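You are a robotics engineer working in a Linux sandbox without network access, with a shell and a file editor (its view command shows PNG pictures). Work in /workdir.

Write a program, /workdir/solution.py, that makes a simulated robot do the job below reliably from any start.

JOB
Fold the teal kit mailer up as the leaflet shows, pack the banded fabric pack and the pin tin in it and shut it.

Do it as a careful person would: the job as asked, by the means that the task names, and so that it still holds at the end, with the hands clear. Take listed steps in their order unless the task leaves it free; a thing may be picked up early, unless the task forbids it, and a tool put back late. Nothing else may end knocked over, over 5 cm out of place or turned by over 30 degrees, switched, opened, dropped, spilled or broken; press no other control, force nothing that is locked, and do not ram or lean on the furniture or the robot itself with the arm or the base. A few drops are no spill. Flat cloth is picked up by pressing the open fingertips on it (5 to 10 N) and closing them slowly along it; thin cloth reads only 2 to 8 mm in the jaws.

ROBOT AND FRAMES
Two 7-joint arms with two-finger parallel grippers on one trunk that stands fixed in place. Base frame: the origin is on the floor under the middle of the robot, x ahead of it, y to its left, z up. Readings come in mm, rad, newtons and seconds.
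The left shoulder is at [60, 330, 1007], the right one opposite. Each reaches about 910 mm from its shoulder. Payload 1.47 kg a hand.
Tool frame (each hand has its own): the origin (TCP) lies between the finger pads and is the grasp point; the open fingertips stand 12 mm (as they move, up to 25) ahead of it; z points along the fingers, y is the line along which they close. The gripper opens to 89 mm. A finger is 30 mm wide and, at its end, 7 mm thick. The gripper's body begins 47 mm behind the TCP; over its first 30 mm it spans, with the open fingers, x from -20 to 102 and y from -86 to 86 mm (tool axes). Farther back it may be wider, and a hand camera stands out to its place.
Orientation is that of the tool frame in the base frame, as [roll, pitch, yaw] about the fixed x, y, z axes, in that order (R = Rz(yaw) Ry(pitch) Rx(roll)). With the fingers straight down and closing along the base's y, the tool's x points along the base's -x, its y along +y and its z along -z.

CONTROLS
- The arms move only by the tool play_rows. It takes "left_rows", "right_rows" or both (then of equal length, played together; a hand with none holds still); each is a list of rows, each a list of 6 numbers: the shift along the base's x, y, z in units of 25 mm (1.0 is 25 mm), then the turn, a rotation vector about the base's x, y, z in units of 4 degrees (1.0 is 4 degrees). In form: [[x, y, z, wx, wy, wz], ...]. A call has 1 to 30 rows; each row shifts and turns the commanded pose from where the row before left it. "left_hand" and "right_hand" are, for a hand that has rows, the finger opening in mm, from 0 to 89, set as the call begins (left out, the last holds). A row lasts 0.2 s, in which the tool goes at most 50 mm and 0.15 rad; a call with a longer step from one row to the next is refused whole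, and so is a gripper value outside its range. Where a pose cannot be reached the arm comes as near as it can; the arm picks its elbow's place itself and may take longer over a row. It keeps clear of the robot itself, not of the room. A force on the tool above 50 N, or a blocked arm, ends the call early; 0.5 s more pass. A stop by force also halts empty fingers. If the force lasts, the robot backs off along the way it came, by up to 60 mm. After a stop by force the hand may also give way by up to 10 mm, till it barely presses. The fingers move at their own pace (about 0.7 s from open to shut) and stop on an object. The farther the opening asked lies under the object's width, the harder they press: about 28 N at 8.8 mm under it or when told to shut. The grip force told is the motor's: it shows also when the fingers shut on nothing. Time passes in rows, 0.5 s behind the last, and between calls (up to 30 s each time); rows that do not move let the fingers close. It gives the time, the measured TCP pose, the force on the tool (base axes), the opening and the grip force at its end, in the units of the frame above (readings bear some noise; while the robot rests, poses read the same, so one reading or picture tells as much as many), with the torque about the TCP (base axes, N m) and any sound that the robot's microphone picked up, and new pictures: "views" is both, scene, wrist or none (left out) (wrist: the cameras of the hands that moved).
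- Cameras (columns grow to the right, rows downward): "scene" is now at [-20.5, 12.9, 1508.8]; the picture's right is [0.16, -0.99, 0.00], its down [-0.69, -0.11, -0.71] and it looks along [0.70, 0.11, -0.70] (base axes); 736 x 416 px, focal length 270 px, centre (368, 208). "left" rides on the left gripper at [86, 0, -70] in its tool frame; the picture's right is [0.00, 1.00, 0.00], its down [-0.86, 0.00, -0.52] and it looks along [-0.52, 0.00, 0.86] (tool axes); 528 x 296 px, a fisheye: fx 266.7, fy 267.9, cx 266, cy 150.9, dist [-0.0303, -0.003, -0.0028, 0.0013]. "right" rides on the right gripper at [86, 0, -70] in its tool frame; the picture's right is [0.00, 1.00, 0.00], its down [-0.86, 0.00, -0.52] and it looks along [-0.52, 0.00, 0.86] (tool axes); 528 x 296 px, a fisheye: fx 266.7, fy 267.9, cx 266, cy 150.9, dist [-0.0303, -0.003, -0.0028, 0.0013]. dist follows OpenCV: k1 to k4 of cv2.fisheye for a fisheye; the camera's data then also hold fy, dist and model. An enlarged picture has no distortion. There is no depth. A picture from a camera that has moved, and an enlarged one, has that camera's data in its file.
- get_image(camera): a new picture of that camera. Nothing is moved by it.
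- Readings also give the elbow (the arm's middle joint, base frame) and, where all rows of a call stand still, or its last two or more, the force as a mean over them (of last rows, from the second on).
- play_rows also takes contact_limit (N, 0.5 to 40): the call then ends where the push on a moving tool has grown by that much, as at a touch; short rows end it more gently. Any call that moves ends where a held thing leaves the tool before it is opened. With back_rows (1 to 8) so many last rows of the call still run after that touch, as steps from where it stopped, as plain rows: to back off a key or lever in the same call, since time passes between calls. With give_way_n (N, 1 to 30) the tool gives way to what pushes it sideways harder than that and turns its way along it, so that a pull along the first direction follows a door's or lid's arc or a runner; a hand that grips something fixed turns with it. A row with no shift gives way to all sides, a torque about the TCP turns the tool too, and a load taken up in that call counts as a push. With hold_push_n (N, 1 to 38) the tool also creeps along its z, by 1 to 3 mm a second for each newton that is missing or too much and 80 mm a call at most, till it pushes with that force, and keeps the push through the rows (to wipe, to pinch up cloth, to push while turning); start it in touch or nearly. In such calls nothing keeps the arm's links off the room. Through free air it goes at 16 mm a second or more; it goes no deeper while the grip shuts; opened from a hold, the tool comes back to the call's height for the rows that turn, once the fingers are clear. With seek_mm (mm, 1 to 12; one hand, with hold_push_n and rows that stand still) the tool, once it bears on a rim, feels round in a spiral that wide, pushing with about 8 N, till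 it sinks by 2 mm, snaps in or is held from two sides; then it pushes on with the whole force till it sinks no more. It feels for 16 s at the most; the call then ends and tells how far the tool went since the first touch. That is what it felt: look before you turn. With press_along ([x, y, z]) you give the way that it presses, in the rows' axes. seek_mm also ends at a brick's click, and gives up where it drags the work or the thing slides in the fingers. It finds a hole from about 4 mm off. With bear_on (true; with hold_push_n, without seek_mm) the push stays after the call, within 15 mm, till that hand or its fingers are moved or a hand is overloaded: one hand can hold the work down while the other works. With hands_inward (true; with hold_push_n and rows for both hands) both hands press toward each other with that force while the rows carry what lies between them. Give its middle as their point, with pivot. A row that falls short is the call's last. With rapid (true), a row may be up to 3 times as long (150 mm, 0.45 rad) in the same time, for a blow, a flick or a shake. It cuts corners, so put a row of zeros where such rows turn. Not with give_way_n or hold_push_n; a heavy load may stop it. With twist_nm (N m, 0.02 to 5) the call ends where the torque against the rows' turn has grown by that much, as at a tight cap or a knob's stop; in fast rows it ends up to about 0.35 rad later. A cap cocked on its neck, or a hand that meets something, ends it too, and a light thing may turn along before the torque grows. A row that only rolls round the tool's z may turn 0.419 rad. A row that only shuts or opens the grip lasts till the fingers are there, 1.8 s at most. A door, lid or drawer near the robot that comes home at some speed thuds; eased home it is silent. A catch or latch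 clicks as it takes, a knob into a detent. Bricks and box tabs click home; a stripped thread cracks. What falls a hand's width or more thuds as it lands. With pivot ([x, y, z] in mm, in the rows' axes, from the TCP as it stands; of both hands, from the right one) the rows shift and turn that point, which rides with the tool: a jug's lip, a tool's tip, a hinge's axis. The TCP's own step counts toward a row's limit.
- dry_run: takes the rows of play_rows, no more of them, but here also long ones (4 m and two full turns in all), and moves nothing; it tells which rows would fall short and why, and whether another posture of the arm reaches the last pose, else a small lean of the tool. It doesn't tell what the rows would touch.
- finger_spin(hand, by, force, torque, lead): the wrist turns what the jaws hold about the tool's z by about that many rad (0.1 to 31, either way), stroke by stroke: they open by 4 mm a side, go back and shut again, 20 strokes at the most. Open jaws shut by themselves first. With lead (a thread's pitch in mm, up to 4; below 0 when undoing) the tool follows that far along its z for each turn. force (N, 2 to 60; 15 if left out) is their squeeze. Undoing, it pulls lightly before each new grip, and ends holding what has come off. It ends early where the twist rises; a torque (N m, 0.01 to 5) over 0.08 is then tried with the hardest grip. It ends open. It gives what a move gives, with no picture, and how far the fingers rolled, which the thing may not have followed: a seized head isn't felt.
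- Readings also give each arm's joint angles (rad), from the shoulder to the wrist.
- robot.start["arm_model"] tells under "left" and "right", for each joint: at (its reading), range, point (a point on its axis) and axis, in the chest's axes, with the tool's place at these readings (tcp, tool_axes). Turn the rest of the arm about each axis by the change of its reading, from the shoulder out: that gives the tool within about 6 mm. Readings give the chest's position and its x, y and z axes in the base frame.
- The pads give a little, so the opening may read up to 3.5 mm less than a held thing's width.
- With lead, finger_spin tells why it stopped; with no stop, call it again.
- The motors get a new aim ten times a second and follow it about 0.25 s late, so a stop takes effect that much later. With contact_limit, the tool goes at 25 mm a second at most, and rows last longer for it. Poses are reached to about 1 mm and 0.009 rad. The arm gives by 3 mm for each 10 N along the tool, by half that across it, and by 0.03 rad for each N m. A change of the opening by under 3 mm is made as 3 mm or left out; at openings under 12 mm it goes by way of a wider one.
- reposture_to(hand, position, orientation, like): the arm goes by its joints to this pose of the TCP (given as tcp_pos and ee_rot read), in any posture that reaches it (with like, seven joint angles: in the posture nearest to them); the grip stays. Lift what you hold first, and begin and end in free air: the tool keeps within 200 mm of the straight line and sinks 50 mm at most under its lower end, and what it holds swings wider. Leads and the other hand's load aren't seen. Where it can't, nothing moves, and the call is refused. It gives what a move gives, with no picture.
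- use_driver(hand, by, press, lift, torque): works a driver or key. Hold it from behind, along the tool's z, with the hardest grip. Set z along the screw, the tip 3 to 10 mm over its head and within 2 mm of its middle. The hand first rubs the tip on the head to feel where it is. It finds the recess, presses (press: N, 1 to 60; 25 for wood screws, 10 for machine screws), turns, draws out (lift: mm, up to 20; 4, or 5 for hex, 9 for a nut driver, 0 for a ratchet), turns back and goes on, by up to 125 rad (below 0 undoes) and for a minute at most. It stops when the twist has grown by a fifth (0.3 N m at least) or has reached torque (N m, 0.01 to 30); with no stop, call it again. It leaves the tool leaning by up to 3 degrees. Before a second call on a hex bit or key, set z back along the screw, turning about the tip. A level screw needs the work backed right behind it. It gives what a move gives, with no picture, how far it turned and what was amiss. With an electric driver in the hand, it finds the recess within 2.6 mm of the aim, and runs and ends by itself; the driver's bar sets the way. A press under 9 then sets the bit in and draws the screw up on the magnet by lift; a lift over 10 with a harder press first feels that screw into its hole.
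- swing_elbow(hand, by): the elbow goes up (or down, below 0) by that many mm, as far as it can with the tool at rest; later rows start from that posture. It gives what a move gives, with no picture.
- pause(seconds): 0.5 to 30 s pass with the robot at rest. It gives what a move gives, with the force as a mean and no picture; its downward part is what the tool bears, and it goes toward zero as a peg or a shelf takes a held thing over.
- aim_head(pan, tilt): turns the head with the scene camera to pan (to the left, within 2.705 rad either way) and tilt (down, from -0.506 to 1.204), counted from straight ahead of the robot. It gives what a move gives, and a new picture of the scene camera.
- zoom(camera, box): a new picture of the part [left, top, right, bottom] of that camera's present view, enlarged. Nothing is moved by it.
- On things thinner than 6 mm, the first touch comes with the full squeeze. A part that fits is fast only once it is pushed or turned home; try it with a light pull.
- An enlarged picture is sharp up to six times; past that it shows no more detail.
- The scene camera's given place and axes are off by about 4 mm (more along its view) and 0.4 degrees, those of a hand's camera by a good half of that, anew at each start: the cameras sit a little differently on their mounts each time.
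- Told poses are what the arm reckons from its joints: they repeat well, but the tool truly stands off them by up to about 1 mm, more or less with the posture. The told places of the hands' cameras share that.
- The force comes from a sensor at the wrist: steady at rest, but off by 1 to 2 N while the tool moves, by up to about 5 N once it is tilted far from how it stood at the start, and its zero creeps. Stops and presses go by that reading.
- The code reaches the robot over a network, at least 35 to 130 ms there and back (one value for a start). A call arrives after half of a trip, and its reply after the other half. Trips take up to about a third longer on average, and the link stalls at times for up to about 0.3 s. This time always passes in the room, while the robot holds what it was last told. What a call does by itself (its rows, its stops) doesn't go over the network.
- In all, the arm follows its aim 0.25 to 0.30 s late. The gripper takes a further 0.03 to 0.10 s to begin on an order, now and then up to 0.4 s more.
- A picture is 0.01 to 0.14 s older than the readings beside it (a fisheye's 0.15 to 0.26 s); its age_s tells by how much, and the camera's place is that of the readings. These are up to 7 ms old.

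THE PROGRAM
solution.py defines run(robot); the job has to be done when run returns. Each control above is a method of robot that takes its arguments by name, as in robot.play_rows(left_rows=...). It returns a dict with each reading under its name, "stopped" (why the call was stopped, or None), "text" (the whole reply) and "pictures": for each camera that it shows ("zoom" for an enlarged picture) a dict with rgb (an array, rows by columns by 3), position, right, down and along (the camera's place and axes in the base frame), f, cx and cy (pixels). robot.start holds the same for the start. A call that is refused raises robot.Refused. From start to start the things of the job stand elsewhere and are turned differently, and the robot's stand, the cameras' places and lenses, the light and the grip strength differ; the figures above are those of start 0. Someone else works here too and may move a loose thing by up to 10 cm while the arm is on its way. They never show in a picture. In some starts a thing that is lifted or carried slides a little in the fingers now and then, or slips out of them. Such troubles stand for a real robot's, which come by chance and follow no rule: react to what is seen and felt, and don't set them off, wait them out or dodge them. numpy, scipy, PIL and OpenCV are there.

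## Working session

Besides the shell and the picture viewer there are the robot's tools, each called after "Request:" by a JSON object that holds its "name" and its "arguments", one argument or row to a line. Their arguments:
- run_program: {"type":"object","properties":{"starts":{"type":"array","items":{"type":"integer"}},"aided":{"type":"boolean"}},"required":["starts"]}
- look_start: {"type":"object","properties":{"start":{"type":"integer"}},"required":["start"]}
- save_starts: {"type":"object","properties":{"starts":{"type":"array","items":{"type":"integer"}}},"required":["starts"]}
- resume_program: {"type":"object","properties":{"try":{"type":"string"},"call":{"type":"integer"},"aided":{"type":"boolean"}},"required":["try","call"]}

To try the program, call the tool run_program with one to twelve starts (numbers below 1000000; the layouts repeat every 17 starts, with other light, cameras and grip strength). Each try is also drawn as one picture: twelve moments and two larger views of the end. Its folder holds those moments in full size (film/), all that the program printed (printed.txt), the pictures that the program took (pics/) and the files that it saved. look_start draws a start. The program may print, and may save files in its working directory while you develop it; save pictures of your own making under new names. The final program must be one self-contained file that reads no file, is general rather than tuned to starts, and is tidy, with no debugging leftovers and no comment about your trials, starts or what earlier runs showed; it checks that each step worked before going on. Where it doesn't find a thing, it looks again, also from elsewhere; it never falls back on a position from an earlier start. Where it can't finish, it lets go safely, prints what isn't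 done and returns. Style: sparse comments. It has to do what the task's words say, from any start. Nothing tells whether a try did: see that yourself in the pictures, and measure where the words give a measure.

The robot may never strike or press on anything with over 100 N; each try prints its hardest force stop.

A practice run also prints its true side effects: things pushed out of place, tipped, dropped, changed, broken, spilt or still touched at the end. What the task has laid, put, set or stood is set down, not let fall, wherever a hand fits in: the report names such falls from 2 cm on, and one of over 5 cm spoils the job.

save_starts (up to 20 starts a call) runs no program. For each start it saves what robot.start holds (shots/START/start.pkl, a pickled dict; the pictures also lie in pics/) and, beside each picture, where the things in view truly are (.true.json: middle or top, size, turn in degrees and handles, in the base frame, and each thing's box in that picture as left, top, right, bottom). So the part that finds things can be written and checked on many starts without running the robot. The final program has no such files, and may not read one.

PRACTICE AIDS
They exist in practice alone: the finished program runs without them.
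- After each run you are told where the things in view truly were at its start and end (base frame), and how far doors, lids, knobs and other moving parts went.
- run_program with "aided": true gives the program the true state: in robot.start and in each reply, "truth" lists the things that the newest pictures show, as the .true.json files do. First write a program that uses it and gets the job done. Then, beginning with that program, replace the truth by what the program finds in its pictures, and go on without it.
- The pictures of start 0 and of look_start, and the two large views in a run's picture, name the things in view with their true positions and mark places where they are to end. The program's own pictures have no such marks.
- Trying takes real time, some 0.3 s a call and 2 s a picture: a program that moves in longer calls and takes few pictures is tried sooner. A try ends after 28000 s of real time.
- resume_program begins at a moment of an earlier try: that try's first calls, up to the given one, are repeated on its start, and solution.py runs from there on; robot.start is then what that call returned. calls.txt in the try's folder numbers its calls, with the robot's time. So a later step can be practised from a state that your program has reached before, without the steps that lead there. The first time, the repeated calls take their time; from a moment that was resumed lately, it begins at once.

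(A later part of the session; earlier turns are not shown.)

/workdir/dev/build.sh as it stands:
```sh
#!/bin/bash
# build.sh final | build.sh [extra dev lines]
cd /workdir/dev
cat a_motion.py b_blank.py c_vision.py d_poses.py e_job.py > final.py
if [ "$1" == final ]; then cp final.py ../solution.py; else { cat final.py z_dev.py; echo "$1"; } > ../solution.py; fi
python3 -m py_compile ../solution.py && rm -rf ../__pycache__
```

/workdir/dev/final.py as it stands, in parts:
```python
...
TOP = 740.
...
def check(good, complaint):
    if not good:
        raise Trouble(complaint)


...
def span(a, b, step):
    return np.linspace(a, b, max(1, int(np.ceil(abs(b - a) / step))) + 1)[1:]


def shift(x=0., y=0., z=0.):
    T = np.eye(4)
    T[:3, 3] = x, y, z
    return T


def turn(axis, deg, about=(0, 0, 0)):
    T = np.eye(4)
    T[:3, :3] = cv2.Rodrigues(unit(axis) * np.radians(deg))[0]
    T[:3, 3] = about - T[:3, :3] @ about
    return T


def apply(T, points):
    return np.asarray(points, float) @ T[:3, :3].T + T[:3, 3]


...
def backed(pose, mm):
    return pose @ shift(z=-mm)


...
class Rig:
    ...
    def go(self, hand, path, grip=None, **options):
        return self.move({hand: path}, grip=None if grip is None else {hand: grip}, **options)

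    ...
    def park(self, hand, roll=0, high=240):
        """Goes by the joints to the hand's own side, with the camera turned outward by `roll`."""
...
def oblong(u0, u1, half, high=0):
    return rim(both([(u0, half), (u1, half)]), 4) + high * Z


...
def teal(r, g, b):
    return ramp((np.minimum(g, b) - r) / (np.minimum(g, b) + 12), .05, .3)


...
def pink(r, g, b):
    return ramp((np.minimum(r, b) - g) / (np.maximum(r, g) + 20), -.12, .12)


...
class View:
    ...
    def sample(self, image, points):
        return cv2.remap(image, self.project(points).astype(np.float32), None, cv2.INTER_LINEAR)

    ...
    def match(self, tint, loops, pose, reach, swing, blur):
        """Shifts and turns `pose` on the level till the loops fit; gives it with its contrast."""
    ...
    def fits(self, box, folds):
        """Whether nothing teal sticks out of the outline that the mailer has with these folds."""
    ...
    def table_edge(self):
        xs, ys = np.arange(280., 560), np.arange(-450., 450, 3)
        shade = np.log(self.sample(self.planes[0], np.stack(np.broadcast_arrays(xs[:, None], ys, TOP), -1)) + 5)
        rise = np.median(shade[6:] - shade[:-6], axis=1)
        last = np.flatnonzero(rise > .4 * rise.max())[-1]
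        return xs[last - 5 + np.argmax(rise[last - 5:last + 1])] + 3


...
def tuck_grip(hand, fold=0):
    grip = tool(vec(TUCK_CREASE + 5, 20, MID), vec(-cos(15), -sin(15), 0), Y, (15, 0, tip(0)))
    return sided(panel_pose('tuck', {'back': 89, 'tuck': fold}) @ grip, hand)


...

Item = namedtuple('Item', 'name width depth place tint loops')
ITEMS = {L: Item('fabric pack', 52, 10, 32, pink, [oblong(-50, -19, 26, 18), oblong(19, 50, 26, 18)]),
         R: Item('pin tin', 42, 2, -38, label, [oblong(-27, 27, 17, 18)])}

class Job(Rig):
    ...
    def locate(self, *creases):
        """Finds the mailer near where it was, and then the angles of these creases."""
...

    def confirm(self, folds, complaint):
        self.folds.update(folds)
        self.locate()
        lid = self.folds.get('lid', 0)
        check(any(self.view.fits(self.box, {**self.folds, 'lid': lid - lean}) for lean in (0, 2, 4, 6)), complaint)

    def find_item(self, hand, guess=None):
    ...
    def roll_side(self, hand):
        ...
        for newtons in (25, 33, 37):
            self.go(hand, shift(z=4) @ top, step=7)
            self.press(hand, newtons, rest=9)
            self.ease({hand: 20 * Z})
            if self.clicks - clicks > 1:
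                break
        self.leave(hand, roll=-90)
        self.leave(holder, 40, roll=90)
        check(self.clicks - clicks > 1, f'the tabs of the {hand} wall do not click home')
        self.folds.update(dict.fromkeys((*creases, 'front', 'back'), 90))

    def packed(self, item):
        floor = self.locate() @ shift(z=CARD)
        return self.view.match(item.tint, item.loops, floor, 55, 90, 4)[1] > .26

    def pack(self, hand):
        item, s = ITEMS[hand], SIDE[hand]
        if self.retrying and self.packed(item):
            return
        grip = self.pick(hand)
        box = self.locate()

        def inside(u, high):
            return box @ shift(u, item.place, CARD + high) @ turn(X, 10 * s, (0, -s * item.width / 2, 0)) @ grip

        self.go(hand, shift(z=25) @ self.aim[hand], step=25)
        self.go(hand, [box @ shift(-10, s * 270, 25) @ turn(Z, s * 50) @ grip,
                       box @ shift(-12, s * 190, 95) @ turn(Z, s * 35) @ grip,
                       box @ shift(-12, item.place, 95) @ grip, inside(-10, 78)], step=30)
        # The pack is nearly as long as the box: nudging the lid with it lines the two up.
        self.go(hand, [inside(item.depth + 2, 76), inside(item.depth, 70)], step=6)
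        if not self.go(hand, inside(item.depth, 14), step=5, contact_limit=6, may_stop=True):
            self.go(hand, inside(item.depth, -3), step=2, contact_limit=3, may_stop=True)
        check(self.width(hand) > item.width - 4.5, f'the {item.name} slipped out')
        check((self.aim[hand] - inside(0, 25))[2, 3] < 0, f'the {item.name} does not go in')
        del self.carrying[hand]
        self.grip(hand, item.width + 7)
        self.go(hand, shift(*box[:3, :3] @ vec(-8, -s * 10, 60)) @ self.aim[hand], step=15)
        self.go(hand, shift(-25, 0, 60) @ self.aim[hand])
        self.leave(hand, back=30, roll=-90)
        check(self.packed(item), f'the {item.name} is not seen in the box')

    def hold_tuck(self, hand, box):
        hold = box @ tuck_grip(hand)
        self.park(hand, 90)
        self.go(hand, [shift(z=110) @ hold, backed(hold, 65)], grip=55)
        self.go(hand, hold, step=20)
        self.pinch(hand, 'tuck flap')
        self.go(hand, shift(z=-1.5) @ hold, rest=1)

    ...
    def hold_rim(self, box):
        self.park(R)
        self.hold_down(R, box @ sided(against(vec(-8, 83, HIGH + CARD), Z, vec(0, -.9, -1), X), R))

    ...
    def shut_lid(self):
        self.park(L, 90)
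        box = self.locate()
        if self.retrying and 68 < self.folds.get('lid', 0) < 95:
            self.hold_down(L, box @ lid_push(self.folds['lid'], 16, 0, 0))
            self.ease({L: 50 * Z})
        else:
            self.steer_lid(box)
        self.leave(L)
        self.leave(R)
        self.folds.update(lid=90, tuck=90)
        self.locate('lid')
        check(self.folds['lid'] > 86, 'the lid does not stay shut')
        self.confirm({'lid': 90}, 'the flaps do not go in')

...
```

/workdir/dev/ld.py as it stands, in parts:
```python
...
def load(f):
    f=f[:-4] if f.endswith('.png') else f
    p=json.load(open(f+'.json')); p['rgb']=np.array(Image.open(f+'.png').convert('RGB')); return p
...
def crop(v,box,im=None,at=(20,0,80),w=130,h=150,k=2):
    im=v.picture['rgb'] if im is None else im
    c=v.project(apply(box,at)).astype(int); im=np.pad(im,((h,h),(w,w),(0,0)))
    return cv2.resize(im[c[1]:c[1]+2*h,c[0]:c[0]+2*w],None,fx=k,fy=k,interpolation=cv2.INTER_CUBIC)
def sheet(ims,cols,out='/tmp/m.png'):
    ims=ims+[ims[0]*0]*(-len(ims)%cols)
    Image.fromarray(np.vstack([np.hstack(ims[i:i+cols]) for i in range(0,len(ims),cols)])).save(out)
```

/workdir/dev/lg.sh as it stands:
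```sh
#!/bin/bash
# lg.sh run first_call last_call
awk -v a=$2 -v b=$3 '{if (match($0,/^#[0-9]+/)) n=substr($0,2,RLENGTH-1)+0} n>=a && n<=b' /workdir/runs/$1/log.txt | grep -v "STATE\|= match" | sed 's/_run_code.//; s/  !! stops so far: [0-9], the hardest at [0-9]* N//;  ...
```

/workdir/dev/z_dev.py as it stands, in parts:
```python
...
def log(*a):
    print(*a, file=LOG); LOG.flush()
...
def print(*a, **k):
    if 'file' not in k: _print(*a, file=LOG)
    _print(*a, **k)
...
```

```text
truly, parts that move: teal kit mailer left inner wall turns from 90 (shut) to 0 (open) degrees: 0 at the start, 0 to 107.4 on the way, 87.2 at the end; teal kit mailer left wall top turns from 90 (shut) to 0 (open) degrees: 0 at the start, 0 to 99.2 on the way, 92.2 at the end; teal kit mailer left outer wall turns from 90 (shut) to 0 (open) degrees: -0 at the start, -0 to 90.4 on the way, 89.6 at the end; teal kit mailer left back ear turns from 90 (shut) to 0 (open) degrees: 0 at the start, -40.4 to 160.1 on the way, 89.5 at the end; teal kit mailer left front ear turns from 90 (shut) to 0 (open) degrees: -0 at the start, -6.5 to 160 on the way, 89.5 at the end; teal kit mailer left lid wing turns from 90 (shut) to 0 (open) degrees: 0 at the start, -0.1 to 167 on the way, 99.4 at the end; teal kit mailer back wall turns from 90 (shut) to 0 (open) degrees: -0 at the start, -0.1 to 150.7 on the way, 91.1 at the end; teal kit mailer front wall turns from 90 (shut) to 0 (open) degrees: 0 at the start, 0 to 138 on the way, 89.2 at the end
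The mailer is folded, packed and shut.

start 29: the program ran to its end; ended at 1033 s after 492 calls; force stops 0; side effects: none; picture: runs/056_start29/film.png
truly, at the start (base frame, mm): teal kit mailer middle [556.0, -22.0, 741.0], turned -105.0 degrees; banded fabric pack middle [550.0, 281.0, 749.0], turned 45.0 degrees; teal kit mailer inside top [560.0, -23.0, 743.0], turned -105.0 degrees; pin tin middle [628.0, -281.0, 749.0], turned -117.0 degrees; teal kit mailer left front ear middle [501.0, 107.0, 741.0], turned to -0.0 degrees (shut 90.0, open 0.0); teal kit mailer front wall middle [472.0, 1.0, 741.0], turned to 0.0 degrees (shut 90.0, open 0.0); teal kit mailer right inner wall middle [507.0, -205.0, 741.0], turned to 0.0 degrees (shut 90.0, open 0.0); teal kit mailer right front ear middle [444.0, -106.0, 741.0], turned to -0.0 degrees (shut 90.0, open 0.0); teal kit mailer left outer wall middle [587.0, 94.0, 741.0], turned to -0.0 degrees (shut 90.0, open 0.0); teal kit mailer right wall top middle [516.0, -171.0, 741.0], turned to 0.0 degrees (shut 90.0, open 0.0); teal kit mailer left wall top middle [597.0, 128.0, 741.0], turned to 0.0 degrees (shut 90.0, open 0.0); teal kit mailer left inner wall middle [606.0, 161.0, 741.0], turned to 0.0 degrees (shut 90.0, open 0.0); teal kit mailer right outer wall middle [525.0, -138.0, 741.0], turned to -0.0 degrees (shut 90.0, open 0.0); teal kit mailer right back ear middle [611.0, -151.0, 741.0], turned to 0.0 degrees (shut 90.0, open 0.0); teal kit mailer left back ear middle [668.0, 62.0, 741.0], turned to 0.0 degrees (shut 90.0, open 0.0); teal kit mailer back wall middle [641.0, -45.0, 741.0], turned to -0.0 degrees (shut 90.0, open 0.0)
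truly, at the end (base frame, mm): teal kit mailer middle [492.0, 2.0, 741.0], turned -90.0 degrees; banded fabric pack middle [496.0, 32.0, 752.0], turned 1.0 degrees; teal kit mailer inside top [496.0, 2.0, 743.0], turned -90.0 degrees; pin tin middle [493.0, -35.0, 752.0], turned 0.0 degrees; teal kit mailer left wall top middle [492.0, 87.0, 805.0], turned to 90.4 degrees (shut 90.0, open 0.0); teal kit mailer right wall top middle [491.0, -84.0, 804.0], turned to 92.1 degrees (shut 90.0, open 0.0); teal kit mailer left front ear middle [460.0, 87.0, 772.0], turned to 89.5 degrees (shut 90.0, open 0.0); teal kit mailer right front ear middle [460.0, -83.0, 772.0], turned to 89.5 degrees (shut 90.0, open 0.0); teal kit mailer left outer wall middle [492.0, 90.0, 773.0], turned to 89.6 degrees (shut 90.0, open 0.0); teal kit mailer right outer wall middle [491.0, -87.0, 773.0], turned to 89.6 degrees (shut 90.0, open 0.0); teal kit mailer left inner wall middle [492.0, 83.0, 773.0], turned to 88.9 degrees (shut 90.0, open 0.0); teal kit mailer left lid wing middle [493.0, 75.0, 780.0], turned to 98.2 degrees (shut 90.0, open 0.0); teal kit mailer right inner wall middle [491.0, -80.0, 773.0], turned to 87.3 degrees (shut 90.0, open 0.0); teal kit mailer right lid wing middle [492.0, -72.0, 780.0], turned to 98.5 degrees (shut 90.0, open 0.0); teal kit mailer left back ear middle [523.0, 86.0, 771.0], turned to 89.5 degrees (shut 90.0, open 0.0); teal kit mailer right back ear middle [522.0, -84.0, 771.0], turned to 89.5 degrees (shut 90.0, open 0.0)
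truly, parts that move: teal kit mailer left front ear turns from 90 (shut) to 0 (open) degrees: -0 at the start, -5.6 to 160.8 on the way, 89.5 at the end; teal kit mailer front wall turns from 90 (shut) to 0 (open) degrees: 0 at the start, 0 to 137.6 on the way, 89.3 at the end; teal kit mailer right inner wall turns from 90 (shut) to 0 (open) degrees: 0 at the start, 0 to 110.1 on the way, 87.3 at the end; teal kit mailer right front ear turns from 90 (shut) to 0 (open) degrees: -0 at the start, -5.6 to 159.6 on the way, 89.5 at the end; teal kit mailer left outer wall turns from 90 (shut) to 0 (open) degrees: -0 at the start, -0 to 90.4 on the way, 89.6 at the end; teal kit mailer right wall top turns from 90 (shut) to 0 (open) degrees: 0 at the start, -0.6 to 99.6 on the way, 92.1 at the end; teal kit mailer left wall top turns from 90 (shut) to 0 (open) degrees: 0 at the start, 0 to 98.3 on the way, 90.4 at the end; teal kit mailer left inner wall turns from 90 (shut) to 0 (open) degrees: 0 at the start, 0 to 108.1 on the way, 88.9 at the end
Trouble: stopped in row 5 (right hand): the force on the tool changed by as much as was asked; the commanded pose now lies on the row's line, as far along as the tool got
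Trouble: stopped in row 10 (right hand): the held thing left the tool; the commanded pose is now the measured one
The mailer is folded, packed and shut.

start 30: the program ran to its end; ended at 987 s after 462 calls; force stops 0; side effects: none; picture: runs/056_start30/film.png
truly, at the start (base frame, mm): teal kit mailer middle [611.0, 1.0, 741.0], turned -20.0 degrees; banded fabric pack middle [554.0, 414.0, 749.0], turned 41.0 degrees; teal kit mailer inside top [613.0, 4.0, 743.0], turned -20.0 degrees; pin tin middle [644.0, -218.0, 749.0], turned -93.0 degrees; teal kit mailer left lid wing middle [578.0, 199.0, 741.0], turned to 0.0 degrees (shut 90.0, open 0.0); teal kit mailer front wall middle [581.0, -82.0, 741.0], turned to 0.0 degrees (shut 90.0, open 0.0); teal kit mailer left back ear middle [538.0, 120.0, 741.0], turned to 0.0 degrees (shut 90.0, open 0.0); teal kit mailer left front ear middle [478.0, -43.0, 741.0], turned to -0.0 degrees (shut 90.0, open 0.0); teal kit mailer left inner wall middle [434.0, 66.0, 741.0], turned to 0.0 degrees (shut 90.0, open 0.0); teal kit mailer right front ear middle [685.0, -119.0, 741.0], turned to -0.0 degrees (shut 90.0, open 0.0); teal kit mailer left wall top middle [466.0, 54.0, 741.0], turned to 0.0 degrees (shut 90.0, open 0.0); teal kit mailer left outer wall middle [499.0, 42.0, 741.0], turned to -0.0 degrees (shut 90.0, open 0.0); teal kit mailer lid middle [672.0, 164.0, 741.0], turned to -0.0 degrees (shut 90.0, open 0.0); teal kit mailer tuck flap middle [700.0, 242.0, 741.0], turned to -0.0 degrees (shut 90.0, open 0.0); teal kit mailer back wall middle [642.0, 83.0, 741.0], turned to -0.0 degrees (shut 90.0, open 0.0); teal kit mailer right outer wall middle [724.0, -41.0, 741.0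], turned to -0.0 degrees (shut 90.0, open 0.0)
truly, at the end (base frame, mm): teal kit mailer middle [486.0, 3.0, 741.0], turned -91.0 degrees; banded fabric pack middle [490.0, 33.0, 752.0], turned 0.0 degrees; teal kit mailer inside top [490.0, 2.0, 743.0], turned -91.0 degrees; pin tin middle [487.0, -33.0, 752.0], turned -1.0 degrees; teal kit mailer left wall top middle [487.0, 88.0, 804.0], turned to 90.4 degrees (shut 90.0, open 0.0); teal kit mailer right wall top middle [485.0, -83.0, 804.0], turned to 92.9 degrees (shut 90.0, open 0.0); teal kit mailer left front ear middle [456.0, 88.0, 772.0], turned to 89.5 degrees (shut 90.0, open 0.0); teal kit mailer left outer wall middle [488.0, 91.0, 773.0], turned to 89.6 degrees (shut 90.0, open 0.0); teal kit mailer right front ear middle [453.0, -82.0, 772.0], turned to 89.5 degrees (shut 90.0, open 0.0); teal kit mailer right outer wall middle [484.0, -86.0, 773.0], turned to 89.6 degrees (shut 90.0, open 0.0); teal kit mailer left inner wall middle [487.0, 84.0, 773.0], turned to 88.9 degrees (shut 90.0, open 0.0); teal kit mailer left lid wing middle [488.0, 75.0, 780.0], turned to 100.0 degrees (shut 90.0, open 0.0); teal kit mailer right inner wall middle [485.0, -79.0, 773.0], turned to 86.5 degrees (shut 90.0, open 0.0); teal kit mailer right lid wing middle [485.0, -71.0, 780.0], turned to 98.2 degrees (shut 90.0, open 0.0); teal kit mailer left back ear middle [518.0, 87.0, 771.0], turned to 89.5 degrees (shut 90.0, open 0.0); teal kit mailer lid middle [486.0, 3.0, 803.0], turned to 90.7 degrees (shut 90.0, open 0.0)
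truly, parts that move: teal kit mailer left lid wing turns from 90 (shut) to 0 (open) degrees: 0 at the start, -0.3 to 168.2 on the way, 100 at the end; teal kit mailer front wall turns from 90 (shut) to 0 (open) degrees: 0 at the start, 0 to 139.5 on the way, 89.3 at the end; teal kit mailer left back ear turns from 90 (shut) to 0 (open) degrees: 0 at the start, -40.5 to 157.2 on the way, 89.5 at the end; teal kit mailer left front ear turns from 90 (shut) to 0 (open) degrees: -0 at the start, -9.7 to 160.1 on the way, 89.5 at the end; teal kit mailer left inner wall turns from 90 (shut) to 0 (open) degrees: 0 at the start, 0 to 108.1 on the way, 88.9 at the end; teal kit mailer right front ear turns from 90 (shut) to 0 (open) degrees: -0 at the start, -9.7 to 160.9 on the way, 89.5 at the end; teal kit mailer left wall top turns from 90 (shut) to 0 (open) degrees: 0 at the start, -0.1 to 98.6 on the way, 90.4 at the end; teal kit mailer left outer wall turns from 90 (shut) to 0 (open) degrees: -0 at the start, -0 to 90.4 on the way, 89.6 at the end
The mailer is folded, packed and shut.

start 32: the program ran to its end; ended at 967 s after 456 calls; force stops 0; side effects: none; picture: runs/056_start32/film.png
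truly, at the start (base frame, mm): teal kit mailer middle [598.0, -109.0, 741.0], turned -28.0 degrees; banded fabric pack middle [574.0, 272.0, 749.0], turned 92.0 degrees; teal kit mailer inside top [599.0, -105.0, 743.0], turned -28.0 degrees; pin tin middle [645.0, -364.0, 749.0], turned -65.0 degrees; teal kit mailer right front ear middle [654.0, -237.0, 741.0], turned to -0.0 degrees (shut 90.0, open 0.0); teal kit mailer front wall middle [556.0, -186.0, 741.0], turned to 0.0 degrees (shut 90.0, open 0.0); teal kit mailer left lid wing middle [591.0, 92.0, 741.0], turned to 0.0 degrees (shut 90.0, open 0.0); teal kit mailer left front ear middle [460.0, -134.0, 741.0], turned to -0.0 degrees (shut 90.0, open 0.0); teal kit mailer left back ear middle [541.0, 19.0, 741.0], turned to 0.0 degrees (shut 90.0, open 0.0); teal kit mailer left inner wall middle [430.0, -20.0, 741.0], turned to 0.0 degrees (shut 90.0, open 0.0); teal kit mailer right outer wall middle [704.0, -165.0, 741.0], turned to -0.0 degrees (shut 90.0, open 0.0); teal kit mailer left wall top middle [461.0, -36.0, 741.0], turned to 0.0 degrees (shut 90.0, open 0.0); teal kit mailer right wall top middle [734.0, -181.0, 741.0], turned to 0.0 degrees (shut 90.0, open 0.0); teal kit mailer right inner wall middle [765.0, -198.0, 741.0], turned to 0.0 degrees (shut 90.0, open 0.0); teal kit mailer left outer wall middle [491.0, -53.0, 741.0], turned to -0.0 degrees (shut 90.0, open 0.0); teal kit mailer lid middle [679.0, 45.0, 741.0], turned to -0.0 degrees (shut 90.0, open 0.0)
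truly, at the end (base frame, mm): teal kit mailer middle [487.0, 2.0, 741.0], turned -91.0 degrees; banded fabric pack middle [491.0, 32.0, 752.0], turned 0.0 degrees; teal kit mailer inside top [491.0, 2.0, 743.0], turned -91.0 degrees; pin tin middle [486.0, -35.0, 752.0], turned -2.0 degrees; teal kit mailer left wall top middle [489.0, 87.0, 804.0], turned to 91.8 degrees (shut 90.0, open 0.0); teal kit mailer right wall top middle [485.0, -83.0, 804.0], turned to 92.8 degrees (shut 90.0, open 0.0); teal kit mailer left front ear middle [457.0, 88.0, 772.0], turned to 89.5 degrees (shut 90.0, open 0.0); teal kit mailer left outer wall middle [489.0, 91.0, 773.0], turned to 89.6 degrees (shut 90.0, open 0.0); teal kit mailer right front ear middle [453.0, -82.0, 772.0], turned to 89.5 degrees (shut 90.0, open 0.0); teal kit mailer right outer wall middle [485.0, -86.0, 773.0], turned to 89.6 degrees (shut 90.0, open 0.0); teal kit mailer left inner wall middle [489.0, 83.0, 773.0], turned to 87.5 degrees (shut 90.0, open 0.0); teal kit mailer left lid wing middle [490.0, 75.0, 780.0], turned to 100.0 degrees (shut 90.0, open 0.0); teal kit mailer right inner wall middle [485.0, -79.0, 773.0], turned to 86.5 degrees (shut 90.0, open 0.0); teal kit mailer right lid wing middle [486.0, -72.0, 780.0], turned to 98.2 degrees (shut 90.0, open 0.0); teal kit mailer left back ear middle [520.0, 86.0, 771.0], turned to 89.5 degrees (shut 90.0, open 0.0); teal kit mailer lid middle [487.0, 2.0, 803.0], turned to 90.2 degrees (shut 90.0, open 0.0)
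truly, parts that move: teal kit mailer right front ear turns from 90 (shut) to 0 (open) degrees: -0 at the start, -11.8 to 160.4 on the way, 89.5 at the end; teal kit mailer front wall turns from 90 (shut) to 0 (open) degrees: 0 at the start, 0 to 140.5 on the way, 89.2 at the end; teal kit mailer left lid wing turns from 90 (shut) to 0 (open) degrees: 0 at the start, -0.1 to 168 on the way, 100 at the end; teal kit mailer left front ear turns from 90 (shut) to 0 (open) degrees: -0 at the start, -11.8 to 160.1 on the way, 89.5 at the end; teal kit mailer left back ear turns from 90 (shut) to 0 (open) degrees: 0 at the start, -40.3 to 160.2 on the way, 89.5 at the end; teal kit mailer left inner wall turns from 90 (shut) to 0 (open) degrees: 0 at the start, 0 to 107.7 on the way, 87.5 at the end; teal kit mailer right outer wall turns from 90 (shut) to 0 (open) degrees: -0 at the start, -0.2 to 90.4 on the way, 89.6 at the end; teal kit mailer left wall top turns from 90 (shut) to 0 (open) degrees: 0 at the start, -0.1 to 98.6 on the way, 91.8 at the end
The mailer is folded, packed and shut.

start 33: the program ran to its end; ended at 929 s after 450 calls; force stops 0; side effects: none; picture: runs/056_start33/film.png
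truly, at the start (base frame, mm): teal kit mailer middle [563.0, 11.0, 741.0], turned -129.0 degrees; banded fabric pack middle [569.0, 301.0, 749.0], turned 21.0 degrees; teal kit mailer inside top [566.0, 9.0, 743.0], turned -129.0 degrees; pin tin middle [640.0, -354.0, 749.0], turned -118.0 degrees; teal kit mailer front wall middle [495.0, 67.0, 741.0], turned to 0.0 degrees (shut 90.0, open 0.0); teal kit mailer left front ear middle [565.0, 151.0, 741.0], turned to -0.0 degrees (shut 90.0, open 0.0); teal kit mailer right inner wall middle [442.0, -135.0, 741.0], turned to 0.0 degrees (shut 90.0, open 0.0); teal kit mailer right wall top middle [464.0, -109.0, 741.0], turned to 0.0 degrees (shut 90.0, open 0.0); teal kit mailer right front ear middle [426.0, -19.0, 741.0], turned to -0.0 degrees (shut 90.0, open 0.0); teal kit mailer right outer wall middle [486.0, -82.0, 741.0], turned to -0.0 degrees (shut 90.0, open 0.0); teal kit mailer right back ear middle [560.0, -129.0, 741.0], turned to 0.0 degrees (shut 90.0, open 0.0); teal kit mailer left outer wall middle [639.0, 104.0, 741.0], turned to -0.0 degrees (shut 90.0, open 0.0); teal kit mailer left wall top middle [661.0, 131.0, 741.0], turned to 0.0 degrees (shut 90.0, open 0.0); teal kit mailer left inner wall middle [683.0, 157.0, 741.0], turned to 0.0 degrees (shut 90.0, open 0.0); teal kit mailer right lid wing middle [634.0, -177.0, 741.0], turned to 0.0 degrees (shut 90.0, open 0.0); teal kit mailer back wall middle [631.0, -45.0, 741.0], turned to -0.0 degrees (shut 90.0, open 0.0)
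truly, at the end (base frame, mm): teal kit mailer middle [490.0, -1.0, 741.0], turned -91.0 degrees; banded fabric pack middle [494.0, 30.0, 752.0], turned 1.0 degrees; teal kit mailer inside top [494.0, -1.0, 743.0], turned -91.0 degrees; pin tin middle [487.0, -38.0, 752.0], turned 0.0 degrees; teal kit mailer right wall top middle [488.0, -86.0, 804.0], turned to 92.8 degrees (shut 90.0, open 0.0); teal kit mailer left wall top middle [492.0, 84.0, 804.0], turned to 92.4 degrees (shut 90.0, open 0.0); teal kit mailer right front ear middle [457.0, -85.0, 772.0], turned to 89.5 degrees (shut 90.0, open 0.0); teal kit mailer left front ear middle [460.0, 85.0, 772.0], turned to 89.5 degrees (shut 90.0, open 0.0); teal kit mailer right outer wall middle [488.0, -89.0, 773.0], turned to 89.6 degrees (shut 90.0, open 0.0); teal kit mailer left outer wall middle [492.0, 88.0, 773.0], turned to 89.6 degrees (shut 90.0, open 0.0); teal kit mailer right inner wall middle [489.0, -82.0, 773.0], turned to 86.6 degrees (shut 90.0, open 0.0); teal kit mailer right lid wing middle [489.0, -74.0, 780.0], turned to 98.5 degrees (shut 90.0, open 0.0); teal kit mailer left inner wall middle [492.0, 81.0, 773.0], turned to 87.0 degrees (shut 90.0, open 0.0); teal kit mailer left lid wing middle [492.0, 72.0, 781.0], turned to 99.1 degrees (shut 90.0, open 0.0); teal kit mailer right back ear middle [519.0, -87.0, 771.0], turned to 89.5 degrees (shut 90.0, open 0.0); teal kit mailer left back ear middle [523.0, 84.0, 771.0], turned to 89.5 degrees (shut 90.0, open 0.0)
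truly, parts that move: teal kit mailer front wall turns from 90 (shut) to 0 (open) degrees: 0 at the start, 0 to 137.5 on the way, 89.3 at the end; teal kit mailer left front ear turns from 90 (shut) to 0 (open) degrees: -0 at the start, -5.5 to 157.7 on the way, 89.5 at the end; teal kit mailer right inner wall turns from 90 (shut) to 0 (open) degrees: 0 at the start, 0 to 110.7 on the way, 86.6 at the end; teal kit mailer right wall top turns from 90 (shut) to 0 (open) degrees: 0 at the start, -0.6 to 99.4 on the way, 92.8 at the end; teal kit mailer right front ear turns from 90 (shut) to 0 (open) degrees: -0 at the start, -5.5 to 160.5 on the way, 89.5 at the end; teal kit mailer right outer wall turns from 90 (shut) to 0 (open) degrees: -0 at the start, -0.1 to 90.4 on the way, 89.6 at the end; teal kit mailer right back ear turns from 90 (shut) to 0 (open) degrees: 0 at the start, -39.9 to 156.9 on the way, 89.5 at the end; teal kit mailer left outer wall turns from 90 (shut) to 0 (open) degrees: -0 at the start, -0.1 to 90.4 on the way, 89.6 at the end
The mailer is folded, packed and shut.
```

```bash
cd /workdir/runs; for d in 056_*; do echo -n "$d "; grep "   > " $d/log.txt | tail -1 | sed 's/.*| //; s/[lr][bf]ear=90 //g; s/[lr]out=90 //g' | tr '\n' ' '; grep "est lid" $d/log.txt | sed 's/.*est //; s/|.*//' | tr '\n' ' '; grep -c "out of reach" $d/log.txt; done; for d in 056_start18 056_start23 056_start26 056_start29; do echo $d; awk '/^==/{h=$0} /pin tin \[/{l=$0} /Trouble/{print h; print l; print p; print substr($0,1,60); f=1} f&&/pin tin \[/{print; f=0} /^#/{p=substr($0,1,90)}' $d/log.txt; done
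```

```text
056_start17 linn=89 ltop=90 lwin=97 rinn=86 rtop=93 rwin=98 lid=90  0
056_start18 linn=87 ltop=92 lwin=98 rinn=86 rtop=93 rwin=97 lid=90  0
056_start22 linn=89 ltop=91 lwin=99 rinn=86 rtop=93 rwin=98 lid=91  0
056_start23 linn=90 ltop=90 lwin=98 rinn=86 rtop=93 rwin=99 lid=91  0
056_start25 linn=90 ltop=90 lwin=98 rinn=86 rtop=93 rwin=98 lid=92  0
056_start26 linn=90 ltop=90 lwin=98 rinn=86 rtop=93 rwin=98 lid=91  0
056_start27 linn=89 ltop=91 lwin=99 rinn=86 rtop=93 rwin=98 lid=91  0
056_start28 linn=87 ltop=92 lwin=99 rinn=86 rtop=93 rwin=98 lid=91  0
056_start29 linn=89 ltop=90 lwin=98 rinn=87 rtop=92 rwin=98 lid=91  0
056_start30 linn=89 ltop=90 lwin=100 rinn=86 rtop=93 rwin=98 lid=91  0
056_start32 linn=88 ltop=92 lwin=100 rinn=86 rtop=93 rwin=98 lid=91  0
056_start33 linn=87 ltop=92 lwin=99 rinn=87 rtop=93 rwin=98 lid=90  0
056_start18
== #25 set_aside ('right',)
   > #31 pin tin [ 609.8 -314.7] -93.4 err [1.8 1.3] -0.4
#34 t58 pick.grip r p[ 610. -310.  769.] F[-0.  0.  0.] w35.2 
Trouble: the pin tin is not in the fingers
   > #48 pin tin [ 590.1 -361.9] -93.4 err [1.1 1.1] 0.6
056_start23
== #25 set_aside ('right',)
   > #31 pin tin [ 619.1 -188.5] -76.1 err [0.1 0.5] -0.1
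#34 t60 pick.grip r p[ 618. -186.  769.] F[ 0. -0.  0.] w35.3 
Trouble: the pin tin is not in the fingers
   > #48 pin tin [ 518.9 -194.4] -69.0 err [-0.1  0.6] 0.0
056_start26
== #25 set_aside ('right',)
   > #31 pin tin [ 602.8 -332.8] -110.6 err [-2.2  0.2] -0.6
#33 t52 set_aside.pick r p[ 604. -329.  779.] F[-0.  0.  1.] w70.4 
Trouble: stopped in row 5 (right hand): the force on the too
   > #47 pin tin [ 652.9 -332.6] -109.5 err [-2.1 -0.6] -0.5
056_start29
== #25 set_aside ('right',)
   > #31 pin tin [ 628.6 -281.6] -117.5 err [ 0.6 -0.6] -0.5
#33 t56 set_aside.pick r p[ 632. -278.  777.] F[-1.  0.  2.] w70.5 
Trouble: stopped in row 5 (right hand): the force on the too
   > #47 pin tin [ 675.2 -256.2] -117.0 err [ 0.2 -0.2] -0.0
== #101 raise_back ()
   > #49 pin tin [ 675.2 -256.2] -117.0 err [ 0.2 -0.2] -0.0
#109 t242 _run_code.raise_back r p[415. -71. 844.] F[ 0. -0. -0.] w0.0   !! stopped in row
Trouble: stopped in row 10 (right hand): the held thing left
   > #385 pin tin [ 477.1 -469.9] -60.1 err [0.1 0.1] -0.1
```

View /workdir/runs/056_start29/film.png

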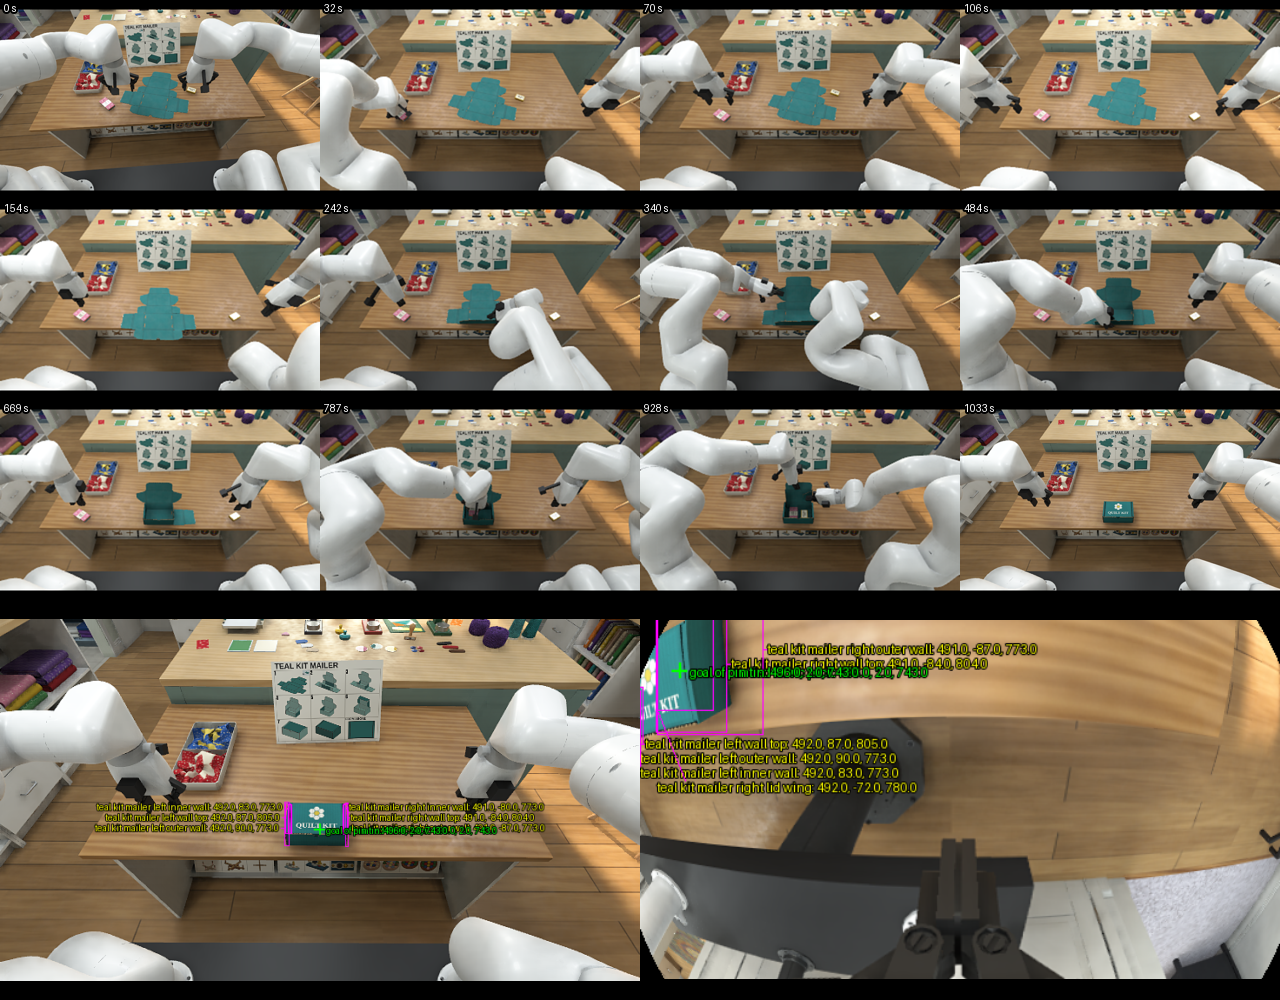

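```bash
cd /workdir/runs; python3 - <<'EOF'
import glob,re,collections
d=collections.defaultdict(list); est=collections.defaultdict(list)
for f in sorted(glob.glob('05[26]_*/log.txt')):
    step=''
    for l in open(f):
        if l.startswith('=='): step=' '.join(l.split()[2:])
        m=re.match(r'\s+= match (\w+) reach (\d+) .* fit ([-\d.]+)',l)
        if m: d[m[1],m[2]].append((float(m[3]),f[4:11],step))
        m=re.search(r' est (.*)\|',l)
        if m:
            for k in m[1].split(): est[step.split()[0],k.split('=')[0]].append(int(k.split('=')[1]))
for k,v in d.items():
    v.sort(); print(k,len(v),v[:2],'med',v[len(v)//2][0])
print({k:(min(v),max(v)) for k,v in est.items()})
EOF
for d in 056_*; do echo -n "$d: "; awk '/^==/{n=0;s=$3} s=="roll_side"&&/roll_side.press/{n++} /heard/{printf "%s%d:%d ", s, n, gsub(/click/,"")}' $d/log.txt; echo; done; grep -h "heard" 056_*/log.txt | grep -v click | cut -c1-200 | head; ../dev/lg.sh 056_start29 106 135 130 | grep -v "let_go\|leave"
```

```text
('dark', '22') 32 [(0.611, 'start18', 'calibrate ()'), (0.639, 'start7/', 'calibrate ()')] med 0.721
('pink', '250') 32 [(0.27, 'start29', "pack ('left',)"), (0.289, 'start29', "set_aside ('left',)")] med 0.36
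('pink', '6') 64 [(0.305, 'start29', "pack ('left',)"), (0.323, 'start29', "set_aside ('left',)")] med 0.423
('label', '250') 39 [(0.345, 'start2/', "pack ('right',)"), (0.345, 'start27', "pack ('right',)")] med 0.415
('label', '6') 78 [(0.503, 'start23', "set_aside ('right',)"), (0.518, 'start28', "pack ('right',)")] med 0.636
('teal', '220') 16 [(0.172, 'start22', 'slide_blank ()'), (0.174, 'start29', 'slide_blank ()')] med 0.196
('teal', '120') 559 [(0.116, 'start32', 'crease_back ()'), (0.121, 'start32', 'raise_back ()')] med 0.197
('teal', '6') 559 [(0.15, 'start14', "roll_side ('right',)"), (0.152, 'start14', "lift_side ('right',)")] med 0.211
('pink', '55') 16 [(0.327, 'start22', "pack ('left',)"), (0.33, 'start29', "pack ('left',)")] med 0.378
('label', '55') 18 [(0.148, 'start7/', "pack ('right',)"), (0.221, 'start2/', "pack ('right',)")] med 0.507
{('fold_front', 'fro'): (-1, 86), ('raise_back', 'fro'): (76, 85), ('raise_back', 'bac'): (67, 68), ('crease_back', 'bac'): (67, 91), ('fold_ears', 'fro'): (78, 86), ('fold_ears', 'bac'): (75, 78), ('fold_ears', 'rbear'): (86, 90), ('fold_ears', 'rfear'): (89, 92), ('fold_ears', 'lbear'): (86, 90), ('fold_ears', 'lfear'): (86, 89), ('lift_side', 'fro'): (80, 89), ('lift_side', 'lout'): (39, 41), ('roll_side', 'fro'): (81, 89), ('lift_side', 'rout'): (37, 39), ('shut_lid', 'fro'): (86, 89), ('shut_lid', 'lid'): (90, 92)}
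056_start17: roll_side1:2 roll_side1:2 
056_start18: roll_side1:2 roll_side1:2 
056_start22: roll_side1:2 roll_side1:2 
056_start23: roll_side1:2 roll_side1:2 
056_start25: roll_side1:2 roll_side2:2 
056_start26: roll_side1:2 roll_side1:2 
056_start27: roll_side1:2 roll_side1:2 
056_start28: roll_side1:2 roll_side1:2 
056_start29: roll_side1:2 roll_side1:2 
056_start30: roll_side1:2 roll_side1:2 
056_start32: roll_side1:2 roll_side2:2 
056_start33: roll_side1:2 roll_side1:2 
#106 t237 raise_back.hold_front r p[385 -48 786] F[0 0 0] w40.0 
#107 t238 pinch.grip r p[385 -49 786] F[0 0 0] w2.9 
#108 t240 raise_back.hold_front r p[415 -46 786] F[0 0 0] w2.9 
#109 t242 raise_back r p[415 -71 844] F[0 0 0] w0.0 !! stopped in row 10 (right hand): the held thing left the tool
Trouble: stopped in row 10 (right hand): the held thing left the tool
 > #120 box [485.5 -26.2] 1.2 err [-0.5 -0.2] 0.2 est | fro=77
#121 t263 hold_front.park l p[400 360 980] F[0 0 0] w15.9 
 > #122 box [485.5 -26.2] 1.2 err [-0.5 -0.2] 0.2 est fro=76 | fro=77
#123 t267 fetch.hold_front l p[405 38 835] F[1 1 0] w40.0 
#124 t269 fetch.hold_front l p[417 18 785] F[1 1 0] w40.0 
#125 t270 pinch.grip l p[417 18 785] F[1 1 0] w2.9 
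#126 t272 fetch.hold_front l p[413 45 786] F[0 1 0] w2.9 
#132 t286 raise_back.park l p[400 360 979] F[0 0 0] w40.0 
#133 t288 hold_front.park r p[400 -360 979] F[0 0 0] w15.9 !! dq [-1.1 -0.6 0.8 -0.1 0.7 0.4 0.9] from [400 -359 980]
 > #134 box [477 -1.5] 0.0 err [-1 -1.5] 0.0 est fro=79 | fro=80
#135 t292 raise_back.hold_front r p[402 -67 835] F[0 0 0] w40.0 
```

Request:
{"name": "save_starts", "arguments": {
  "starts": [100,101,102,103,104,105,106,107,108,109,110,111,112,113,114,115,116,117,118,119]
}}

```text
shots/100: start.pkl, pics/000_scene.true.json, pics/000_right.true.json, pics/000_left.true.json
shots/101: start.pkl, pics/000_scene.true.json, pics/000_right.true.json, pics/000_left.true.json
shots/102: start.pkl, pics/000_scene.true.json, pics/000_right.true.json, pics/000_left.true.json
shots/103: start.pkl, pics/000_scene.true.json, pics/000_right.true.json, pics/000_left.true.json
shots/104: start.pkl, pics/000_scene.true.json, pics/000_right.true.json, pics/000_left.true.json
shots/105: start.pkl, pics/000_scene.true.json, pics/000_right.true.json, pics/000_left.true.json
shots/106: start.pkl, pics/000_scene.true.json, pics/000_right.true.json, pics/000_left.true.json
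shots/107: start.pkl, pics/000_scene.true.json, pics/000_right.true.json, pics/000_left.true.json
shots/108: start.pkl, pics/000_scene.true.json, pics/000_right.true.json, pics/000_left.true.json
shots/109: start.pkl, pics/000_scene.true.json, pics/000_right.true.json, pics/000_left.true.json
shots/110: start.pkl, pics/000_scene.true.json, pics/000_right.true.json, pics/000_left.true.json
shots/111: start.pkl, pics/000_scene.true.json, pics/000_right.true.json, pics/000_left.true.json
shots/112: start.pkl, pics/000_scene.true.json, pics/000_right.true.json, pics/000_left.true.json
shots/113: start.pkl, pics/000_scene.true.json, pics/000_right.true.json, pics/000_left.true.json
shots/114: start.pkl, pics/000_scene.true.json, pics/000_right.true.json, pics/000_left.true.json
shots/115: start.pkl, pics/000_scene.true.json, pics/000_right.true.json, pics/000_left.true.json
shots/116: start.pkl, pics/000_scene.true.json, pics/000_right.true.json, pics/000_left.true.json
shots/117: start.pkl, pics/000_scene.true.json, pics/000_right.true.json, pics/000_left.true.json
shots/118: start.pkl, pics/000_scene.true.json, pics/000_right.true.json, pics/000_left.true.json
shots/119: start.pkl, pics/000_scene.true.json, pics/000_right.true.json, pics/000_left.true.json
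```

```bash
cd /workdir; grep -h "match label reach 55" runs/05[26]_*/log.txt | awk '{print $(NF-1)}' | sort | tr '\n' ' '; ls shots/100 shots/100/pics; python3 -c "
import json;t=json.load(open('shots/100/pics/000_scene.true.json'));print([x for x in t['things'] if 'mailer ' not in x['name']])" | cut -c1-1200; cat dev/t_items.py
```

```text
0.148 0.221 0.485 0.486 0.493 0.500 0.502 0.503 0.504 0.507 0.520 0.529 0.530 0.535 0.551 0.551 0.556 0.570 shots/100:
pics
start.pkl

shots/100/pics:
000_left.json
000_left.png
000_left.true.json
000_right.json
000_right.png
000_right.true.json
000_scene.json
000_scene.png
000_scene.true.json
[{'name': 'teal kit mailer', 'centre': [598.0, -109.0, 741.0], 'size': [176.0, 113.0, 3.0], 'yaw': -28.0, 'tilt': 0, 'foot_top_z': [740.0, 743.0], 'box': [355, 185, 400, 229]}, {'name': 'banded fabric pack', 'centre': [574.0, 272.0, 749.0], 'size': [100.0, 52.0, 18.0], 'yaw': 92.0, 'tilt': 0, 'foot_top_z': [740.0, 758.0], 'box': [255, 211, 286, 228]}, {'name': 'pin tin', 'centre': [645.0, -364.0, 749.0], 'size': [62.0, 42.0, 18.0], 'yaw': -65.0, 'tilt': 0, 'foot_top_z': [740.0, 758.0], 'box': [433, 182, 452, 197]}]
from final import *
import json,pickle
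np.set_printoptions(precision=1, suppress=True, linewidth=220)
for k in range(17):
    st=pickle.load(open(f'/workdir/shots/{k}/start.pkl','rb')); v=View(st['pictures']['scene'])
    tr={t['name']:t for t in json.load(open(f'/workdir/shots/{k}/pics/000_scene.true.json'))['things']}
    out=f'{k:2d} '
    for hand,n in ((L,'banded fabric pack'),(R,'pin tin')):
        it=ITEMS[hand]
        p,fit=v.match(it.tint,it.loops,shift(580,330*SIDE[hand],TOP),250,90,5)
        t=tr.get(n)
        out+=f"| {fit:.2f} "+(f"err {p[:2,3]-t['centre'][:2]} {(yaw(p)-t['yaw']+90)%180-90:.0f} " if t else 'unseen')
    print(out)
```

```bash
cd /workdir/dev; python3 - <<'EOF'
s=open('e_job.py').read()
s=s.replace("""Item = namedtuple('Item', 'name width depth place tint loops')
ITEMS = {L: Item('fabric pack', 52, 10, 32, pink, [oblong(-50, -19, 26, 18), oblong(19, 50, 26, 18)]),
         R: Item('pin tin', 42, 2, -38, label, [oblong(-27, 27, 17, 18)])}""",
"""Item = namedtuple('Item', 'name width depth place tint contrast loops')
ITEMS = {L: Item('fabric pack', 52, 10, 32, pink, .22, [oblong(-50, -19, 26, 18), oblong(19, 50, 26, 18)]),
         R: Item('pin tin', 42, 2, -38, label, .33, [oblong(-27, 27, 17, 18)])}""")
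s=s.replace("floor, 55, 90, 4)[1] > .26","floor, 55, 90, 4)[1] > item.contrast")
s=s.replace("""        check(self.clicks - clicks > 1, f'the tabs of the {hand} wall do not click home')
        self.folds.update(dict.fromkeys((*creases, 'front', 'back'), 90))
""","""        locked = {**self.folds, **dict.fromkeys((*creases, 'front', 'back'), 90)}
        if self.clicks - clicks < 2:
            self.locate()
            check(self.looks_like(locked), f'the tabs of the {hand} wall do not click home')
        self.folds = locked
""")
s=s.replace("""    def confirm(self, folds, complaint):
        self.folds.update(folds)
        self.locate()
        lid = self.folds.get('lid', 0)
        check(any(self.view.fits(self.box, {**self.folds, 'lid': lid - lean}) for lean in (0, 2, 4, 6)), complaint)
""","""    def looks_like(self, folds):
        return any(self.view.fits(self.box, {**folds, 'lid': folds.get('lid', 0) - lean}) for lean in (0, 2, 4, 6))

    def confirm(self, folds, complaint):
        self.folds.update(folds)
        self.locate()
        check(self.looks_like(self.folds), complaint)
""")
s=s.replace("""    def hold_tuck(self, hand, box):
        hold = box @ tuck_grip(hand)
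        self.park(hand, 90)
        self.go(hand, [shift(z=110) @ hold, backed(hold, 65)], grip=55)
""","""    def hold_tuck(self, hand, box, fold=0):
        hold = box @ tuck_grip(hand, fold)
        self.park(hand, 90)
        self.go(hand, [shift(z=110) @ box @ tuck_grip(hand), shift(z=fold) @ backed(hold, 65), backed(hold, 65)], grip=55)
""")
s=s.replace("""        box = self.locate()
        self.hold_tuck(L, box)
        self.hold_rim(box)
        self.go(L, [box @ shift(z=-2) @ tuck_grip(L, a) for a in span(0, 106, 5)], step=15, rest=3)
""","""        box = self.locate('tuck')
        first = np.clip(self.folds['tuck'], 0, 55) if self.retrying else 0
        self.hold_tuck(L, box, first)
        self.hold_rim(box)
        self.go(L, [box @ shift(z=-2) @ tuck_grip(L, a) for a in span(first, 106, 5)], step=15, rest=3)
""")
s=s.replace("""        self.confirm({'lid': 90}, 'the flaps do not go in')""","""        check(self.looks_like(self.folds), 'the flaps do not go in')""")
open('e_job.py','w').write(s)
s=open('c_vision.py').read()
s=s.replace("""        last = np.flatnonzero(rise > .4 * rise.max())[-1]
""","""        last = np.flatnonzero(rise > .4 * rise.max()).max(initial=0)
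        check(last > 5, 'the edge of the table is not seen')
""")
open('c_vision.py','w').write(s)
EOF
./build.sh final; cat > t_light.py <<'EOF'
from final import *
import json,pickle,sys
for k in map(int,sys.argv[1:]):
    st=pickle.load(open(f'/workdir/shots/{k}/start.pkl','rb')); v=View(st['pictures']['scene'])
    tr={t['name']:t for t in json.load(open(f'/workdir/shots/{k}/pics/000_scene.true.json'))['things']}
    out=f'{k:3d} L{k%17:2d} '
    for hand,n in ((L,'banded fabric pack'),(R,'pin tin')):
        it=ITEMS[hand]; t=tr.get(n)
        out+=f"{v.match(it.tint,it.loops,shift(*t['centre'][:2],TOP)@turn(Z,t['yaw']),15,4,3)[1]:.2f} " if t else '  -  '
    t=tr.get('teal kit mailer')
    if t:
        b=shift(*t['centre'][:2],TOP)@turn(Z,t['yaw']+90)
        px=v.sample(v.picture['rgb'].astype(np.float32),apply(b,oblong(-30,30,50))[None])[0]
        out+=f"teal {np.median(teal(*px.T)):.2f} rgb {np.median(px,0).astype(int)}"
    print(out)
EOF
python3 t_light.py $(seq 100 119) 12 8
```

```text
100 L15 0.38 0.31 teal 1.00 rgb [ 58 122 123]
101 L16 0.42 0.38 teal 1.00 rgb [ 71 152 165]
102 L 0 0.50 0.44 teal 1.00 rgb [ 59 146 164]
103 L 1 0.37 0.34 teal 1.00 rgb [ 69 134 135]
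104 L 2 0.31 0.52 teal 1.00 rgb [ 63 127 126]
105 L 3 0.31 0.56 teal 1.00 rgb [ 73 144 134]
106 L 4 0.39 0.41 teal 1.00 rgb [ 54 112 116]
107 L 5 0.38 0.40 teal 1.00 rgb [ 72 148 150]
108 L 6 0.37 0.37 teal 1.00 rgb [ 67 137 135]
109 L 7 0.17 0.57 teal 1.00 rgb [ 66 119 105]
110 L 8 0.34 0.32 teal 1.00 rgb [ 55 110 107]
111 L 9 0.44 0.37 teal 1.00 rgb [ 57 123 132]
112 L10 0.36 0.53 teal 1.00 rgb [ 70 136 133]
113 L11 0.35 0.28 teal 1.00 rgb [ 50 101  96]
114 L12 0.35 0.48 teal 1.00 rgb [ 71 141 139]
115 L13 0.35 0.35 teal 1.00 rgb [ 70 146 145]
116 L14 0.42 0.47 teal 1.00 rgb [ 71 149 151]
117 L15 0.38 0.27 teal 1.00 rgb [ 56 117 123]
118 L16 0.39 0.40 teal 1.00 rgb [ 57 122 126]
119 L 0 0.34 0.56 teal 1.00 rgb [ 74 145 139]
 12 L12 0.30 0.32 teal 1.00 rgb [ 67 135 127]
  8 L 8 0.18 0.57 teal 1.00 rgb [ 68 136 130]
```

```bash
cd /workdir/dev; cat > /tmp/c.py <<'EOF'
import sys; sys.path.insert(0,'/workdir/dev')
from ld import *
ims=[];ms=[]
for k in (109,8,104,105,102,12):
    st=pickle.load(open(f'/workdir/shots/{k}/start.pkl','rb')); v=View(st['pictures']['scene'])
    tr={t['name']:t for t in json.load(open(f'/workdir/shots/{k}/pics/000_scene.true.json'))['things']}
    t=tr['banded fabric pack']; b=shift(*t['centre'][:2],TOP)@turn(Z,t['yaw'])
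    ims.append(crop(v,b,at=(0,0,10),w=32,h=24,k=3)); ms.append(crop(v,b,np.dstack([np.uint8(255*pink(*v.planes))]*3),at=(0,0,10),w=32,h=24,k=3))
    px=v.sample(v.picture['rgb'].astype(np.float32),apply(b,np.r_[oblong(-42,-27,16,18),oblong(27,42,16,18)])[None])[0]
    tb=v.sample(v.picture['rgb'].astype(np.float32),apply(b,oblong(-80,80,55))[None])[0]
    print(k,np.median(px,0),np.median(tb,0))
sheet(ims+ms,6)
EOF
python3 /tmp/c.py
```

```text
109 [250.7 181.3 171. ] [223.  150.2  93.7]
8 [253.8 230.9 231.7] [239.4 184.8 130.6]
104 [233.3 170.1 177.4] [185.4 147.3 112.8]
105 [248.9 164.9 177.6] [198.8 156.4 111. ]
102 [209.8 170.3 215.9] [149.9 146.2 131.6]
12 [239.8 166.9 176. ] [186.1 150.  108. ]
```

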